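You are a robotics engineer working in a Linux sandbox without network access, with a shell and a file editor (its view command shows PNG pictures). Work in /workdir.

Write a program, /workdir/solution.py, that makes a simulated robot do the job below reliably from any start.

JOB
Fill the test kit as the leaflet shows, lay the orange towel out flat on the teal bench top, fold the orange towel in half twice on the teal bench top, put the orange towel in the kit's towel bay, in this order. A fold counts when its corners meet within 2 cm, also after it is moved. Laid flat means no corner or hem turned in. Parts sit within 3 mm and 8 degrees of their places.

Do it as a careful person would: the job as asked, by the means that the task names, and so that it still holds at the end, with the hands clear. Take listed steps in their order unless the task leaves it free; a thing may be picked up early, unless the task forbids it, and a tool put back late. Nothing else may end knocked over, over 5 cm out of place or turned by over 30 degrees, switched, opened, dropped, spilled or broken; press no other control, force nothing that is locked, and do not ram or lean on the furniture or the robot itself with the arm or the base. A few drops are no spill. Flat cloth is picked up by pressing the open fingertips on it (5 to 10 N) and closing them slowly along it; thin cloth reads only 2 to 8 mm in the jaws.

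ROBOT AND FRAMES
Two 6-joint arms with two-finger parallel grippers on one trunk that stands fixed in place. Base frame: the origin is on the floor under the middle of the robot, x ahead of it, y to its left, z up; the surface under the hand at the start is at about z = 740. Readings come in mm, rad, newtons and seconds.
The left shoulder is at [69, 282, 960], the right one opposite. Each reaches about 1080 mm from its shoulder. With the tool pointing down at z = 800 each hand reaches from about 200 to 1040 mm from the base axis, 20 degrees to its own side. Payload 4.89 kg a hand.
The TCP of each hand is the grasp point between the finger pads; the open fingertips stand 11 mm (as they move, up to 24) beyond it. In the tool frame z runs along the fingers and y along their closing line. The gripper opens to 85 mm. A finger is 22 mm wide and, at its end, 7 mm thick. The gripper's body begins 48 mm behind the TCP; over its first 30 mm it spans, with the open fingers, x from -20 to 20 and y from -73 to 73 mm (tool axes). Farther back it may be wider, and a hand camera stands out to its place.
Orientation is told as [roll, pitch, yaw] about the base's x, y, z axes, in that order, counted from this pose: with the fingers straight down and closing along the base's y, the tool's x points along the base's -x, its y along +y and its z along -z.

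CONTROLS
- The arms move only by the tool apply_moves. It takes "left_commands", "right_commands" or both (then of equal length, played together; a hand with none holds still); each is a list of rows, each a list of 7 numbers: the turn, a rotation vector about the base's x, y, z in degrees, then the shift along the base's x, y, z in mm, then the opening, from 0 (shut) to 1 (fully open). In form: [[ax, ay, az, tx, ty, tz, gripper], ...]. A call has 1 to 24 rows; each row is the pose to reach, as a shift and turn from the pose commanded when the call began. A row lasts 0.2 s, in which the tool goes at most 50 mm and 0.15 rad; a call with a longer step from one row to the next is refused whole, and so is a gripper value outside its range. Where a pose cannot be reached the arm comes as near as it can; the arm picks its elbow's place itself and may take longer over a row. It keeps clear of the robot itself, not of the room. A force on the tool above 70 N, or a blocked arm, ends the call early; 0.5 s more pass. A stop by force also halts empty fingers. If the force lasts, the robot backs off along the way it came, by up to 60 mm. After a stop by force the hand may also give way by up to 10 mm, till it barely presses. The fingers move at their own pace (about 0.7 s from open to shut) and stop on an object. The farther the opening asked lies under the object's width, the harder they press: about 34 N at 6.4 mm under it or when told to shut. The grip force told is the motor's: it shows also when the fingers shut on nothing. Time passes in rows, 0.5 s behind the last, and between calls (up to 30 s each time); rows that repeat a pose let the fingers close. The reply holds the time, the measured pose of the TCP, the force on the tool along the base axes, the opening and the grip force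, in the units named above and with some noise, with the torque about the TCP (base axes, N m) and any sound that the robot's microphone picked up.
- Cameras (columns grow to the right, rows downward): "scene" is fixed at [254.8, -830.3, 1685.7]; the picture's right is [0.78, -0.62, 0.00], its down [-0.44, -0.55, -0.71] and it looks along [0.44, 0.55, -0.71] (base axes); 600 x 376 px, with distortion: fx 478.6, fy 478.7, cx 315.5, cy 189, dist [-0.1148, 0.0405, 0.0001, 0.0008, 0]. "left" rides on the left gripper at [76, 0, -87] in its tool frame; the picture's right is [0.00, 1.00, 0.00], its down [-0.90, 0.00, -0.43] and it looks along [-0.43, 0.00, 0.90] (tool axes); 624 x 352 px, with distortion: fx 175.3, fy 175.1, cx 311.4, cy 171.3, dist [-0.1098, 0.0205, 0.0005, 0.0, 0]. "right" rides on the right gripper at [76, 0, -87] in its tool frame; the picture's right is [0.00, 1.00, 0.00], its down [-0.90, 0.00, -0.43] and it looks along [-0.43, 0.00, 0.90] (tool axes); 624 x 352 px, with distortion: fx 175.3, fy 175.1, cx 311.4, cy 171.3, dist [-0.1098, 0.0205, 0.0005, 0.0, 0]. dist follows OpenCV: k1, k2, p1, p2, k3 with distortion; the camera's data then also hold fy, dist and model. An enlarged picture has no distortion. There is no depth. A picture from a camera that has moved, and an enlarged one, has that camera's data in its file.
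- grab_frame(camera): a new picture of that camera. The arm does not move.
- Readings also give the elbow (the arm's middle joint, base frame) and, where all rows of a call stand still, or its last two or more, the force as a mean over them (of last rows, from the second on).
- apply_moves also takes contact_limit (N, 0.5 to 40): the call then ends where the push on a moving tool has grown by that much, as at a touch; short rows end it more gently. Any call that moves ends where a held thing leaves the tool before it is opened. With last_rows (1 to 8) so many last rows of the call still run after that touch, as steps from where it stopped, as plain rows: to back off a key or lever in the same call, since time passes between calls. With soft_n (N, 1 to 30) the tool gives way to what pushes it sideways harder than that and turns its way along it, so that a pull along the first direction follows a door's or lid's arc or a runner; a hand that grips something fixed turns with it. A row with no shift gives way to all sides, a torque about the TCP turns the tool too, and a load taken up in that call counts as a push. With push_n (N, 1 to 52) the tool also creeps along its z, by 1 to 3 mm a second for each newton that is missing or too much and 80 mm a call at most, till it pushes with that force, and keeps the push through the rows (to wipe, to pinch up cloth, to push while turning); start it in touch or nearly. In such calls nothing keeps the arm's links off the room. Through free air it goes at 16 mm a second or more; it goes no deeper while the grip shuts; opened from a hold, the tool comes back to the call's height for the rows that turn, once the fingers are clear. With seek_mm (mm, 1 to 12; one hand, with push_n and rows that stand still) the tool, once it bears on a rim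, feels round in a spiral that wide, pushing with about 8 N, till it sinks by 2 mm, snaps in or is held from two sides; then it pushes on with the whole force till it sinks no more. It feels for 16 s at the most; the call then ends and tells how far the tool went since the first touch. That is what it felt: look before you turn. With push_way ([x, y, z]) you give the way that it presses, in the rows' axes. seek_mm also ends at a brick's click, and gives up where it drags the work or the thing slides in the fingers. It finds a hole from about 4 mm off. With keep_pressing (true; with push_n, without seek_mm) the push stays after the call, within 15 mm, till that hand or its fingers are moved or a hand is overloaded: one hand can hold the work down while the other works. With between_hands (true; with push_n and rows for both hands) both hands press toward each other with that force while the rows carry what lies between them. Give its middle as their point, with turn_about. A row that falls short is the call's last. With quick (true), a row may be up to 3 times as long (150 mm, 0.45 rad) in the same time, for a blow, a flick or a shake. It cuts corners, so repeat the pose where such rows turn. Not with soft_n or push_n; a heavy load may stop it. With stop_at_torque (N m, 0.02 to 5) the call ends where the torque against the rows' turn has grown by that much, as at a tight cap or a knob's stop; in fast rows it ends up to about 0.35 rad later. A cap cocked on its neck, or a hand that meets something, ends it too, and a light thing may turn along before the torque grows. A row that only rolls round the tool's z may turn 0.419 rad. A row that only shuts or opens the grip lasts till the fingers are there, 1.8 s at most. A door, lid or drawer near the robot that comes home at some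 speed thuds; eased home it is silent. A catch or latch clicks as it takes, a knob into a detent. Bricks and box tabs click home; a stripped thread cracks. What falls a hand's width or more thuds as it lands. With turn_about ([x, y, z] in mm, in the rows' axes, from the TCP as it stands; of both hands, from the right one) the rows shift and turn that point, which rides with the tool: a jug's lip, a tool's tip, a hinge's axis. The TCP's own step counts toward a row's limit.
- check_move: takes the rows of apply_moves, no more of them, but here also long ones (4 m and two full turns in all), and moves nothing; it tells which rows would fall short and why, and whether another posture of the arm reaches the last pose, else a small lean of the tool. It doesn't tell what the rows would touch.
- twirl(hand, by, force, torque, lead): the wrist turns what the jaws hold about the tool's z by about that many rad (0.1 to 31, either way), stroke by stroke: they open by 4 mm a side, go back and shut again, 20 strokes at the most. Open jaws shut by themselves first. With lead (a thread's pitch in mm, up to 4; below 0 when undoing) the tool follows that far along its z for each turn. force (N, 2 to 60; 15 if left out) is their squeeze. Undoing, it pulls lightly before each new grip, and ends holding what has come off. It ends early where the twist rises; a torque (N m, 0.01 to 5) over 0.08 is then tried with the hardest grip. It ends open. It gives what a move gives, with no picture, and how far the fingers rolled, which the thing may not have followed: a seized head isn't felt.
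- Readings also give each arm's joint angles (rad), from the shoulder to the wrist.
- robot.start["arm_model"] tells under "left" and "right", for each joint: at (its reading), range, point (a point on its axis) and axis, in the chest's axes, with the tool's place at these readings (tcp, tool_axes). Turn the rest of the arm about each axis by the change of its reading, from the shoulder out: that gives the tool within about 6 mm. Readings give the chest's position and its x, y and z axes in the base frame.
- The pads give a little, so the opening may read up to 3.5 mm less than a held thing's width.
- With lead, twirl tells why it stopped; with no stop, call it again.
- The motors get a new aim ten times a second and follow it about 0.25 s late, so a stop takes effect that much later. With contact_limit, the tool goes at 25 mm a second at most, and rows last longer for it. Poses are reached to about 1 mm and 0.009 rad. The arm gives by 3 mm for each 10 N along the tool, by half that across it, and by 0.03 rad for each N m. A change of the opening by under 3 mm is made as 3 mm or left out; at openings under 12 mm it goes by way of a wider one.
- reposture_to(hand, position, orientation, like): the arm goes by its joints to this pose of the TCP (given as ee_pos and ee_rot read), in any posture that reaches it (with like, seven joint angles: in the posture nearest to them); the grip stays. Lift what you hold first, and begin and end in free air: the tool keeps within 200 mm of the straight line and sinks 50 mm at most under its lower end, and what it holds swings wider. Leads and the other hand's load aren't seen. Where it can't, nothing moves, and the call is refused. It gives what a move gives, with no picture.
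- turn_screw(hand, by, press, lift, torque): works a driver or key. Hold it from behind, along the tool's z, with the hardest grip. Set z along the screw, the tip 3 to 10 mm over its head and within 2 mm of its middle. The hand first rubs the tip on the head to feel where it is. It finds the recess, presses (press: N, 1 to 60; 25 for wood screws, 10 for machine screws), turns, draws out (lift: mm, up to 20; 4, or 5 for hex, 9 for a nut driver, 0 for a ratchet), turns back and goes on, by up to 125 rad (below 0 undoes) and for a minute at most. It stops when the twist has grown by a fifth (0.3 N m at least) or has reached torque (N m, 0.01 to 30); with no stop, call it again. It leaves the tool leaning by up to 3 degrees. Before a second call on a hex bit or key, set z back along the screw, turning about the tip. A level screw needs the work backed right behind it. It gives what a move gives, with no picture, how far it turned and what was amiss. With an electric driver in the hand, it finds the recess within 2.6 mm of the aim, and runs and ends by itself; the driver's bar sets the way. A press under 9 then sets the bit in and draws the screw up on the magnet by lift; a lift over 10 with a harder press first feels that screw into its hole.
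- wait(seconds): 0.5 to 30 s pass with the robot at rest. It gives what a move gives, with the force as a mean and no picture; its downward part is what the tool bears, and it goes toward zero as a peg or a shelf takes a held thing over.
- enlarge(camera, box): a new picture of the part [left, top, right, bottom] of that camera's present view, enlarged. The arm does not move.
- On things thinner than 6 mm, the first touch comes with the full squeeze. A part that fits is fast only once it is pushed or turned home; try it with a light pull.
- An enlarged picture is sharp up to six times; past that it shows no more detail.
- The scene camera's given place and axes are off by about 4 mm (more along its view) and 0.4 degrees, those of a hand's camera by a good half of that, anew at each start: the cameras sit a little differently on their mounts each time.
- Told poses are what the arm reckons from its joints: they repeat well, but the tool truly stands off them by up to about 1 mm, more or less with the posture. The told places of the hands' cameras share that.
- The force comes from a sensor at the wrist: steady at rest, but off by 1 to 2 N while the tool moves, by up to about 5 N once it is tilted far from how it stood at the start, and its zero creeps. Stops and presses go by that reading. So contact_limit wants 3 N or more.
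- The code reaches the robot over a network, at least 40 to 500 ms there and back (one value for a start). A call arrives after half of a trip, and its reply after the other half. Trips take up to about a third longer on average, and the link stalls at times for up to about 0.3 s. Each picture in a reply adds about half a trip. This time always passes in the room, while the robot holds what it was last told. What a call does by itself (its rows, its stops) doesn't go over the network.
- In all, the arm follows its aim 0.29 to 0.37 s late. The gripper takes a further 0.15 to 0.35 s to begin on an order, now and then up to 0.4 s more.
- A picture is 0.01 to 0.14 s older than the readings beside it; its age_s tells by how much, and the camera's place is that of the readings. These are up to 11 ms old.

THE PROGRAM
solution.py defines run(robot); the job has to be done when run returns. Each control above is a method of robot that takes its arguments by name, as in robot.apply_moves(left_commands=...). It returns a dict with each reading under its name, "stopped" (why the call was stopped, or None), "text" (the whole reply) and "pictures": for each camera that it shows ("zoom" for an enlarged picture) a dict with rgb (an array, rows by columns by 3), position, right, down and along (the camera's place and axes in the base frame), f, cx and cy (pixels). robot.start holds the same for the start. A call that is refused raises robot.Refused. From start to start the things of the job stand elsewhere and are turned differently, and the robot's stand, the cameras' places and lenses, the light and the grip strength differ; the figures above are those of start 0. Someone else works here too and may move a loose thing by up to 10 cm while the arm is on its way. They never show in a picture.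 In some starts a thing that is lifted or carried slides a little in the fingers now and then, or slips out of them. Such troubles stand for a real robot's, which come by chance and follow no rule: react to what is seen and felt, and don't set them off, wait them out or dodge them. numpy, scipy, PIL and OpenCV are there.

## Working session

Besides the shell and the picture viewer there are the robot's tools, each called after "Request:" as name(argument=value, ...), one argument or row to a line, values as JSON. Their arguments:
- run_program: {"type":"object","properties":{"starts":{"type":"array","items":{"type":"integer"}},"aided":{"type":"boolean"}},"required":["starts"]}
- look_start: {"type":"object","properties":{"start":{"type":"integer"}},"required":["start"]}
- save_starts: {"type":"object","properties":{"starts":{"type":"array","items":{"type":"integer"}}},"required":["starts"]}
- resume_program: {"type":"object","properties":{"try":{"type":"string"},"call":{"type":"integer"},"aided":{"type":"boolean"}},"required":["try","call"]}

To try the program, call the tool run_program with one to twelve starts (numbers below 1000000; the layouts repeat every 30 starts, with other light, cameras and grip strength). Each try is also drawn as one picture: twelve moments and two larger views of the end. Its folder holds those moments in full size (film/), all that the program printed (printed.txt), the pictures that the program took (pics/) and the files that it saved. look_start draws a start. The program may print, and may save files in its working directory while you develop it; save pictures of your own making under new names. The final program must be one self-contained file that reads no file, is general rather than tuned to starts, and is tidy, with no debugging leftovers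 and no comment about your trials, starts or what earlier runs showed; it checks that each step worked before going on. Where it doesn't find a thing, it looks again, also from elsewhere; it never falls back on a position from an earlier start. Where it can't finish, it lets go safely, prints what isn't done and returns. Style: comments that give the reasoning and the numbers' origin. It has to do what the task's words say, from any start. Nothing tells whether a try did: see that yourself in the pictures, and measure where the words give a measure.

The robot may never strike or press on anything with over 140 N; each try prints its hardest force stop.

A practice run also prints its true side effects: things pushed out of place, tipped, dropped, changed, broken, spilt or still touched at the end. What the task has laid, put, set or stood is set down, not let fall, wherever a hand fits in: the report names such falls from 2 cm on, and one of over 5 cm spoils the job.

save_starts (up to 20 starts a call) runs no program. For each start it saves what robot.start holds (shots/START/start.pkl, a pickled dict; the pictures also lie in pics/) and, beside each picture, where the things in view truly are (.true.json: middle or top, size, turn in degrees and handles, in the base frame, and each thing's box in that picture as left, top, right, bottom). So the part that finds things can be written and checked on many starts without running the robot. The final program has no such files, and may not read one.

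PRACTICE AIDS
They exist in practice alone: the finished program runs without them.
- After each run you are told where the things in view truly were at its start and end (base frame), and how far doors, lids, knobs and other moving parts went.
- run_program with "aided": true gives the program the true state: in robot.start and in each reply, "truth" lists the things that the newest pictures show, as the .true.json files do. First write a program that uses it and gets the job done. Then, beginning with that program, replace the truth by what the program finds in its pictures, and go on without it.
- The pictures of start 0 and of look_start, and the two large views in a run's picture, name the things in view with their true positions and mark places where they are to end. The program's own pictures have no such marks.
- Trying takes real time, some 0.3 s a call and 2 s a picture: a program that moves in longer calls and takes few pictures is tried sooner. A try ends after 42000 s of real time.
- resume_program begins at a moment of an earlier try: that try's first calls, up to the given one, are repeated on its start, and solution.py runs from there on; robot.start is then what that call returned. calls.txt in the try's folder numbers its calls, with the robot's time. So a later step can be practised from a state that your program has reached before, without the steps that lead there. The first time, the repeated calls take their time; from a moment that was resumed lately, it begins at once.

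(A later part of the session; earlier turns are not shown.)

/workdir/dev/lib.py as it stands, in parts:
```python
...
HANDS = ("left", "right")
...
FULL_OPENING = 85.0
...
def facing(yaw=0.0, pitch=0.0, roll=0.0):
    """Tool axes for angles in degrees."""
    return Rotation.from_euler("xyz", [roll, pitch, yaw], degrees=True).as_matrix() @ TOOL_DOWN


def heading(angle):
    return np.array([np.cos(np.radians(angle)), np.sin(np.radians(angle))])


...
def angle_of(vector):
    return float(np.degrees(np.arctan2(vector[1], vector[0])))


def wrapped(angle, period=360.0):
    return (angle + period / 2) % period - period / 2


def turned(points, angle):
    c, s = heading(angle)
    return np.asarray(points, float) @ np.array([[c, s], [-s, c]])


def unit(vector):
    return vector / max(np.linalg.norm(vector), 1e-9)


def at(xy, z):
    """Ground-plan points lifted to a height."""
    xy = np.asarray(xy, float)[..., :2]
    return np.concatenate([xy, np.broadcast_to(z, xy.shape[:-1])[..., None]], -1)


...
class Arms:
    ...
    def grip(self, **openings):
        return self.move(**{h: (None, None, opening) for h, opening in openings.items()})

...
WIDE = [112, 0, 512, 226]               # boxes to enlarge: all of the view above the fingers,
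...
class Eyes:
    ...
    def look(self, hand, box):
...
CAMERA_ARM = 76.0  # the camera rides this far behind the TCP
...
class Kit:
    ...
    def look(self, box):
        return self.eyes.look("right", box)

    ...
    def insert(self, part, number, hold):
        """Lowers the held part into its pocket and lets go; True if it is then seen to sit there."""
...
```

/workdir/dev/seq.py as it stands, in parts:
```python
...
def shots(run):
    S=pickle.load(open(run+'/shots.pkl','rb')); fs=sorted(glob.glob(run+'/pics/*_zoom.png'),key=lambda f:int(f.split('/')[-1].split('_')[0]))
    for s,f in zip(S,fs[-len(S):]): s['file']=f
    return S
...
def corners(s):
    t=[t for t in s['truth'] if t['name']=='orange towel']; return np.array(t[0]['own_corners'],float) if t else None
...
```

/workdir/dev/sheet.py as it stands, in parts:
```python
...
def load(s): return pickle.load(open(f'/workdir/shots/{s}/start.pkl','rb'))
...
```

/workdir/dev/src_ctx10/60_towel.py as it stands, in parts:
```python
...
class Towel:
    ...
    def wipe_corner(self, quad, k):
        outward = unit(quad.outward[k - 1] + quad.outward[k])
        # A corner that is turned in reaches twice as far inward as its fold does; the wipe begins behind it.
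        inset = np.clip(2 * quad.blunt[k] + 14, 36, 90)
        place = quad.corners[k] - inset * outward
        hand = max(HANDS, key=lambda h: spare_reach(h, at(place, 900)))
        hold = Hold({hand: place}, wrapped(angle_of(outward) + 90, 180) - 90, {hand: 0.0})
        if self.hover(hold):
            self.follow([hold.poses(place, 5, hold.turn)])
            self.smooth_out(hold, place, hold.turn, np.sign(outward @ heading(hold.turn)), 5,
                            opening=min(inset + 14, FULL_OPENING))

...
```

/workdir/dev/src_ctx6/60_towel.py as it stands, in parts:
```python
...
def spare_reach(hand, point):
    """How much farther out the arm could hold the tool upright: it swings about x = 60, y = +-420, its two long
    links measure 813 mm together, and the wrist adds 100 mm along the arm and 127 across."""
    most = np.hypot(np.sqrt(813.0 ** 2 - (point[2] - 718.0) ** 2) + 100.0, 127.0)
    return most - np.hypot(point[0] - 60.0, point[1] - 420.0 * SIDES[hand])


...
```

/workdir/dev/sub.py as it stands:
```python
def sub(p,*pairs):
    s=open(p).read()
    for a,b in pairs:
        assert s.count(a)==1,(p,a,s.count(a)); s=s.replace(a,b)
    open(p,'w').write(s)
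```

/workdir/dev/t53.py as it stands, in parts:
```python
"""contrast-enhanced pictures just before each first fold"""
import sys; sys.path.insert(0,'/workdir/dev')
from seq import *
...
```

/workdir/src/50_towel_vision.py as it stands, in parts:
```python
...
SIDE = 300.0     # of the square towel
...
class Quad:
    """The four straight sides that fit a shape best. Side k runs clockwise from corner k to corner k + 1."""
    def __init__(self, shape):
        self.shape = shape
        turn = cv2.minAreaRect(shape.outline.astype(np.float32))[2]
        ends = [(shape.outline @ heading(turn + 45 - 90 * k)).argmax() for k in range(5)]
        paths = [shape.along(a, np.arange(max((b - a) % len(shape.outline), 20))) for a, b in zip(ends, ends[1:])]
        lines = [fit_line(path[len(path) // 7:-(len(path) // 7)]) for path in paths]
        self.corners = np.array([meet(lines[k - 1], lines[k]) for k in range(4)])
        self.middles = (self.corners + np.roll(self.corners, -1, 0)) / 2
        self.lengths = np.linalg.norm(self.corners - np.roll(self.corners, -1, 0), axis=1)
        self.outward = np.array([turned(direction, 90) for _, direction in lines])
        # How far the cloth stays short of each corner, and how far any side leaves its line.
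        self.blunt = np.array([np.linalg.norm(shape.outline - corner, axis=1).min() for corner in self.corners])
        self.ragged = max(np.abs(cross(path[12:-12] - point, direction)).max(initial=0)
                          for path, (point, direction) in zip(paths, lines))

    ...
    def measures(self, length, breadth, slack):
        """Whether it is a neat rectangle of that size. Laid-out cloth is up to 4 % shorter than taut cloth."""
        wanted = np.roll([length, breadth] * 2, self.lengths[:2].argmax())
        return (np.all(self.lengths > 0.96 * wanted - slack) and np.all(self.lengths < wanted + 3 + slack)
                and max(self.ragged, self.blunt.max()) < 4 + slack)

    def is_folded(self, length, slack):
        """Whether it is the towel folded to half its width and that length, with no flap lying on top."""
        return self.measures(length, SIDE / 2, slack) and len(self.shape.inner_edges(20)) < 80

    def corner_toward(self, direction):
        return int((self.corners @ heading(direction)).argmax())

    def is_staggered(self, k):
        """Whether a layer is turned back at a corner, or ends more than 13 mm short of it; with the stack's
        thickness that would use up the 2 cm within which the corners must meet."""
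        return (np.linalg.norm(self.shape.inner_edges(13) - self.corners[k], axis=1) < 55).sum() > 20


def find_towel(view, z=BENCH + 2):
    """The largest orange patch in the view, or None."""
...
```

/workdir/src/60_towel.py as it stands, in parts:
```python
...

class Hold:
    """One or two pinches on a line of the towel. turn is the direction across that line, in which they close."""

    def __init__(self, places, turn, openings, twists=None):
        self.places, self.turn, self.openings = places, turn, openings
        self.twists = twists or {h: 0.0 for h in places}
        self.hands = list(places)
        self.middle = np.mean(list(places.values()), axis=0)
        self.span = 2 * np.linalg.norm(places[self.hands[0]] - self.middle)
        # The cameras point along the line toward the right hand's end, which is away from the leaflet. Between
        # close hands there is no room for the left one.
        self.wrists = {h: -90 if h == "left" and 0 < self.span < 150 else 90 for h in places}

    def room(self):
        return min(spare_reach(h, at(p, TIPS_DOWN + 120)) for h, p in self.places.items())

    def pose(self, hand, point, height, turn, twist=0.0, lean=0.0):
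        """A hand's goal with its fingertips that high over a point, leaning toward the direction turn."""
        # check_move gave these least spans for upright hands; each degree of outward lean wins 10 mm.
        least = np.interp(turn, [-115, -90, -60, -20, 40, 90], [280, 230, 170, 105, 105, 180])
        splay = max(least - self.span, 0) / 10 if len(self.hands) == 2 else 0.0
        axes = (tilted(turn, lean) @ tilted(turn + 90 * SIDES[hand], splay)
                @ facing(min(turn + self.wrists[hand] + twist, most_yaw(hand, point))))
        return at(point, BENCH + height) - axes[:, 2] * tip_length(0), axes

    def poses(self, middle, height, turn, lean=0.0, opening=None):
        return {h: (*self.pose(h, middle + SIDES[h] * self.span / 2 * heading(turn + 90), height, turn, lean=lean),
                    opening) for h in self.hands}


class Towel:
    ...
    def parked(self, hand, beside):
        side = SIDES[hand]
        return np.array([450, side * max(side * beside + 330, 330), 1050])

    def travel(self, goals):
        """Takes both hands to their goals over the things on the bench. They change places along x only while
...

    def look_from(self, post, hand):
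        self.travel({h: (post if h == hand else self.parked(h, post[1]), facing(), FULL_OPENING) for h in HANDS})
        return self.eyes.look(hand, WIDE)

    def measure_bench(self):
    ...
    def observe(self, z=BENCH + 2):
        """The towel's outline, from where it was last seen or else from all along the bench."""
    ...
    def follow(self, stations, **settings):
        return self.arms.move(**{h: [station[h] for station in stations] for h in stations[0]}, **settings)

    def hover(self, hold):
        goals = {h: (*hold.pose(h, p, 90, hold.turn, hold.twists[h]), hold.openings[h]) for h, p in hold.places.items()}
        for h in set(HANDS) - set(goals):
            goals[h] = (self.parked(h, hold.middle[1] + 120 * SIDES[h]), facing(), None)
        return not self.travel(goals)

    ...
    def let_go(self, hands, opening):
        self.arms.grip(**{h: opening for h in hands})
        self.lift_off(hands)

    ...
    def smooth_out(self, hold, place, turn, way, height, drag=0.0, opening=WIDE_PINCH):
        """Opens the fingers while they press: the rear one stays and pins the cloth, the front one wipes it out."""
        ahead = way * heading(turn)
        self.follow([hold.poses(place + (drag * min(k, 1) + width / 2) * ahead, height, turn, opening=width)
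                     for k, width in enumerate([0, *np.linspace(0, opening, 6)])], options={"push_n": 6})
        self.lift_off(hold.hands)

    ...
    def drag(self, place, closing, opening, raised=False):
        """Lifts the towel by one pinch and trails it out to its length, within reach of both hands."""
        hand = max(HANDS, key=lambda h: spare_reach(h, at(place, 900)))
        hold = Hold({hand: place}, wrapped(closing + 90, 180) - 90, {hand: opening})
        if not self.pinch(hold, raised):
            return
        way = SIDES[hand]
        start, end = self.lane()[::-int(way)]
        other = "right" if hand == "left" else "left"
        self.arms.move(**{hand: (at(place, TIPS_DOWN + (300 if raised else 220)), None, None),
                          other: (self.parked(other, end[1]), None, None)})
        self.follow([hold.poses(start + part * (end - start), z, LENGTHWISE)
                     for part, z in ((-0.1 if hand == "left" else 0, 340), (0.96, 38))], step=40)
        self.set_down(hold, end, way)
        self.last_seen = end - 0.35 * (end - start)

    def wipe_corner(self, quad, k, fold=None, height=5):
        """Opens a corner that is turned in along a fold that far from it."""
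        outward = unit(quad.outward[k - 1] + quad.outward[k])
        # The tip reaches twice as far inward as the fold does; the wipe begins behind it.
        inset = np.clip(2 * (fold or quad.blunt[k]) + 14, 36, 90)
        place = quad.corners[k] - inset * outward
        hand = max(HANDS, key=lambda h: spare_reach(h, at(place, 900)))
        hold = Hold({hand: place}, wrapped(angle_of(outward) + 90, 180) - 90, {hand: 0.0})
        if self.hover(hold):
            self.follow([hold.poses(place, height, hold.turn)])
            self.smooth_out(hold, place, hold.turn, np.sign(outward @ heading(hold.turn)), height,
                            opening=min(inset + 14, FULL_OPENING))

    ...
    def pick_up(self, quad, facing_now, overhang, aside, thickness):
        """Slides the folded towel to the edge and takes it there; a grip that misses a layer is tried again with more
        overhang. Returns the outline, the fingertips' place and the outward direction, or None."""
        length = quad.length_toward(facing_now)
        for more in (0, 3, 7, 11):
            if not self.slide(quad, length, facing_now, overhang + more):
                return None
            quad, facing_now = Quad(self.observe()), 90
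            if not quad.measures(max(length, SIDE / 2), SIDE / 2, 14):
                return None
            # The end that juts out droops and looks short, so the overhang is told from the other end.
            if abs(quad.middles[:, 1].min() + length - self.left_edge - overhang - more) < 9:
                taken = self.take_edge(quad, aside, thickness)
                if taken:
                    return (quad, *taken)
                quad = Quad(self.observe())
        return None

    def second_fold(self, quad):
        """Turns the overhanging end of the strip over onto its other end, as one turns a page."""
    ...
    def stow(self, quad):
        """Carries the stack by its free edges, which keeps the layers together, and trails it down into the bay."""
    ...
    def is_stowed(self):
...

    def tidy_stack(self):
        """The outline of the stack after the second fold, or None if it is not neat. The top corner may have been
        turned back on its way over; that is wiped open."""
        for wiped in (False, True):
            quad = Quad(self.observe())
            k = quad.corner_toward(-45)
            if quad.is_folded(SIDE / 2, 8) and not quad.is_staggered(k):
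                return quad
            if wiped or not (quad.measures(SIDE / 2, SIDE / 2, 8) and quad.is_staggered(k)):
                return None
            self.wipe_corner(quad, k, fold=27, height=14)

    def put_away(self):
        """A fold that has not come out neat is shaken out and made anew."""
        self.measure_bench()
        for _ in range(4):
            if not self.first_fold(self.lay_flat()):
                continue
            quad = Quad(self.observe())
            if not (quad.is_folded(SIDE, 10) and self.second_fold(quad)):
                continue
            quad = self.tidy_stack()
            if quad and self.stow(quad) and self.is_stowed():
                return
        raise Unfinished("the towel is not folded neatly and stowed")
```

```bash
cd /workdir && cat > /tmp/e2.py <<'E'
import sys; sys.path.insert(0,'/workdir/dev')
from sub import sub
sub('src/50_towel_vision.py',
('''        self.outward = np.array([turned(direction, 90) for _, direction in lines])
''','''        self.outward = np.array([turned(direction, 90) for _, direction in lines])
        self.diagonals = np.array([unit(self.outward[k - 1] + self.outward[k]) for k in range(4)])
'''))
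sub('src/60_towel.py',
('''    def wipe_corner(self, quad, k, fold=None, height=5):
        """Opens a corner that is turned in along a fold that far from it."""
        outward = unit(quad.outward[k - 1] + quad.outward[k])
        # The tip reaches twice as far inward as the fold does; the wipe begins behind it.
        inset = np.clip(2 * (fold or quad.blunt[k]) + 14, 36, 90)
        place = quad.corners[k] - inset * outward
        hand = max(HANDS, key=lambda h: spare_reach(h, at(place, 900)))
''','''    def raised_from(self, quad, k):
        """How far in from a corner the cloth bends up off the bench; 0 if that corner lies flat. From over the
        towel's middle a raised tip seems to reach as far as a flat one, but from outside it draws back to the bend."""
        corner, outward = quad.corners[k], quad.diagonals[k]
        post = at(corner + (100 - CAMERA_ARM) * outward, 825)
        shape = find_towel(self.look_from(post, nearer_hand(corner), angle_of(-outward), [187, 130, 437, 270]))
        short = ((corner - shape.outline) @ outward).min() if shape else 0.0
        return short if short > quad.blunt[k] + 6 else 0.0

    def unbend_corner(self, quad, k, bend):
        """Cloth that has been creased keeps about 55 degrees of it, and loses them only when bent as far the other
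        way. So the raised tip is held upright while the corner is peeled back behind it, and let go in the air."""
        outward = quad.diagonals[k]
        place = quad.corners[k] - bend * outward
        hand = nearer_hand(place)
        hold = Hold({hand: place}, wrapped(angle_of(outward) + 90, 180) - 90, {hand: 46.0})

        def stations(*path):
            return [hold.poses(place - s * outward, z, hold.turn, opening=opening) for s, z, opening in path]

        if self.hover(hold):
            self.follow(stations(*[(0, 3, opening) for opening in (46, 34, 22, 10, 0)]))
            self.arms.grip(**{hand: 0})
            self.follow(stations((25, 36, 0), (80, 46, 0), (80, 46, 0), (20, 48, 0)), step=15)
            self.let_go([hand], 60)

    def wipe_corner(self, quad, k):
        outward = quad.diagonals[k]
        # A corner that is turned in reaches twice as far inward as its fold does; the wipe begins behind it.
        inset = np.clip(2 * quad.blunt[k] + 14, 36, 90)
        place = quad.corners[k] - inset * outward
        hand = nearer_hand(place)
'''),
('''            self.follow([hold.poses(place, height, hold.turn)])
            self.smooth_out(hold, place, hold.turn, np.sign(outward @ heading(hold.turn)), height,
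''','''            self.follow([hold.poses(place, 5, hold.turn)])
            self.smooth_out(hold, place, hold.turn, np.sign(outward @ heading(hold.turn)), 5,
'''),
('''        hand = max(HANDS, key=lambda h: spare_reach(h, at(place, 900)))
        hold = Hold({hand: place}, wrapped(closing''','''        hand = nearer_hand(place)
        hold = Hold({hand: place}, wrapped(closing'''),
('''class Hold:
''','''def nearer_hand(place):
    return max(HANDS, key=lambda h: spare_reach(h, at(place, 900)))


class Hold:
'''),
('''    def look_from(self, post, hand):
        self.travel({h: (post if h == hand else self.parked(h, post[1]), facing(), FULL_OPENING) for h in HANDS})
        return self.eyes.look(hand, WIDE)
''','''    def look_from(self, post, hand, yaw=0.0, box=WIDE):
        goals = {h: (self.parked(h, post[1]), facing(), FULL_OPENING) for h in HANDS}
        self.travel({**goals, hand: (post, facing(yaw), FULL_OPENING)})
        return self.eyes.look(hand, box)
'''),
('''    def tidy_stack(self):
        """The outline of the stack after the second fold, or None if it is not neat. The top corner may have been
        turned back on its way over; that is wiped open."""
        for wiped in (False, True):
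            quad = Quad(self.observe())
            k = quad.corner_toward(-45)
            if quad.is_folded(SIDE / 2, 8) and not quad.is_staggered(k):
                return quad
            if wiped or not (quad.measures(SIDE / 2, SIDE / 2, 8) and quad.is_staggered(k)):
                return None
            self.wipe_corner(quad, k, fold=27, height=14)

''',''),
('''            quad = self.tidy_stack()
            if quad and self.stow(quad) and self.is_stowed():
''','''            quad = Quad(self.observe())
            neat = quad.is_folded(SIDE / 2, 8) and not quad.is_staggered(quad.corner_toward(-45))
            if neat and self.stow(quad) and self.is_stowed():
'''))
E
python3 /tmp/e2.py; grep -n "pic54\|pic5[0-3] " runs/035_start216/log.txt | cut -c1-150; grep -n "^bench" runs/035_start216/log.txt; python3 - <<'E'
import pickle
S=pickle.load(open('/workdir/runs/035_start216/shots.pkl','rb'))
for s in S[44:56]: print(s['n'],s['hand'],s['mount'].round(5).tolist(),s['t'])
E
grep -c . runs/035_start216/calls.txt; sed -n 255,275p runs/035_start216/calls.txt; grep "Case\|locate_case" runs/035_start216/log.txt | tail -2
```

```text
373:  #233 pic50 right [[335, 9, 741], [341, 296, 741], [632, 294, 743], [595, 38, 741]] open 0.99 top 749.0
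382:  #239 pic51 right [[351, -7, 741], [358, 282, 741], [650, 278, 742], [613, 18, 741]] open 1.0 top 748.0
400:  #251 pic52 right [[350, -113, 743], [624, -155, 742], [646, 56, 741], [358, 65, 761]] open 0.8 top 772.0
404:  #253 pic53 right [[350, -113, 743], [624, -155, 742], [646, 56, 741], [358, 65, 761]] open 0.8 top 772.0
422:  #265 pic54 right [[320, 23, 747], [607, 7, 750], [625, 299, 741], [336, 313, 759]] open 1.0 top 759.0
279:bench 304.5 576.1 [650.0, -20.0, 740.0] [-1.2  2.1 -2.6  0.   0.   0. ]
171 left [-1.23127, 2.13219, -2.6494, 0.0, 0.0, 0.0] 292.4
173 right [1.2274, -0.15889, -2.98339, -0.00228, -0.00205, -0.00175] 297.9
185 right [1.2274, -0.15889, -2.98339, -0.00228, -0.00205, -0.00175] 338.1
197 right [1.2274, -0.15889, -2.98339, -0.00228, -0.00205, -0.00175] 376.3
209 right [1.2274, -0.15889, -2.98339, -0.00228, -0.00205, -0.00175] 412.2
221 right [1.2274, -0.15889, -2.98339, -0.00228, -0.00205, -0.00175] 449.2
233 right [1.2274, -0.15889, -2.98339, -0.00228, -0.00205, -0.00175] 478.1
239 right [1.2274, -0.15889, -2.98339, -0.00228, -0.00205, -0.00175] 491.9
251 right [1.2274, -0.15889, -2.98339, -0.00228, -0.00205, -0.00175] 532.5
253 right [1.2274, -0.15889, -2.98339, -0.00228, -0.00205, -0.00175] 534.8
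265 right [1.2274, -0.15889, -2.98339, -0.00228, -0.00205, -0.00175] 576.1
275 left [-1.23127, 2.13219, -2.6494, 0.0, 0.0, 0.0] 617.3
593
255 540.7 s apply_moves
256 555.4 s apply_moves
257 556.6 s apply_moves
258 559.5 s apply_moves
259 561.1 s apply_moves
260 566.6 s apply_moves
261 569.1 s apply_moves
262 571.4 s apply_moves
263 573.1 s apply_moves
264 576.1 s apply_moves
265 576.4 s enlarge
266 580.4 s apply_moves
267 581.8 s apply_moves
268 600.5 s apply_moves
269 601.8 s apply_moves
270 606.0 s apply_moves
271 609.5 s apply_moves
272 611.0 s apply_moves
273 613.2 s apply_moves
274 617.3 s apply_moves
275 617.5 s enlarge
locate_case 
locate_case -> View
```

```bash
cd /workdir; ls; ls src dev; wc -l src/*
```

```text
dev
out
pics
runs
shots
solution.py
src
start0
dev:
60_towel_old.py
base.py
build.py
cam.py
cols.py
dims.py
expo.py
fitcase.py
harness.py
kin.py
lib.py
main_kit.py
mock.py
mock2.py
mock3.py
mont.py
old_60_towel.txt
old_60_towel_013.txt
pk.py
pu.py
rs.py
seq.py
sf.py
sg.py
sheet.py
solution_033.py
sq.py
src_ctx10
src_ctx6
src_ctx9
states.py
sub.py
t1.py
t10.py
t11.py
t12.py
t13.py
t14.py
t15.py
t16.py
t17.py
t18.py
t19.py
t2.py
t20.py
t21.py
t22.py
t23.py
t24.py
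t25.py
t26.py
t27.py
t28.py
t29.py
t3.py
t30.py
t31.py
t32.py
t33.py
t34.py
t35.py
t36.py
t37.py
t38.py
t39.py
t4.py
t40.py
t41.py
t42.py
t43.py
t44.py
t45.py
t46.py
t47.py
t48.py
t49.py
t5.py
t50.py
t51.py
t52.py
t53.py
t54.py
t55.py
t6.py
t7.py
t8.py
t9.py
x0.py
x1.py
x10.py
x11.py
x12.py
x13.py
x14.py
x15.py
x16.py
x17.py
x18.py
x19.py
x2.py
x20.py
x3.py
x4.py
x5.py
x6.py
x7.py
x8.py
x9.py

src:
10_motion.py
20_vision.py
30_kit_vision.py
40_kit.py
50_towel_vision.py
60_towel.py
90_run.py
  166 src/10_motion.py
  140 src/20_vision.py
  374 src/30_kit_vision.py
  402 src/40_kit.py
  194 src/50_towel_vision.py
  540 src/60_towel.py
   26 src/90_run.py
 1842 total
```

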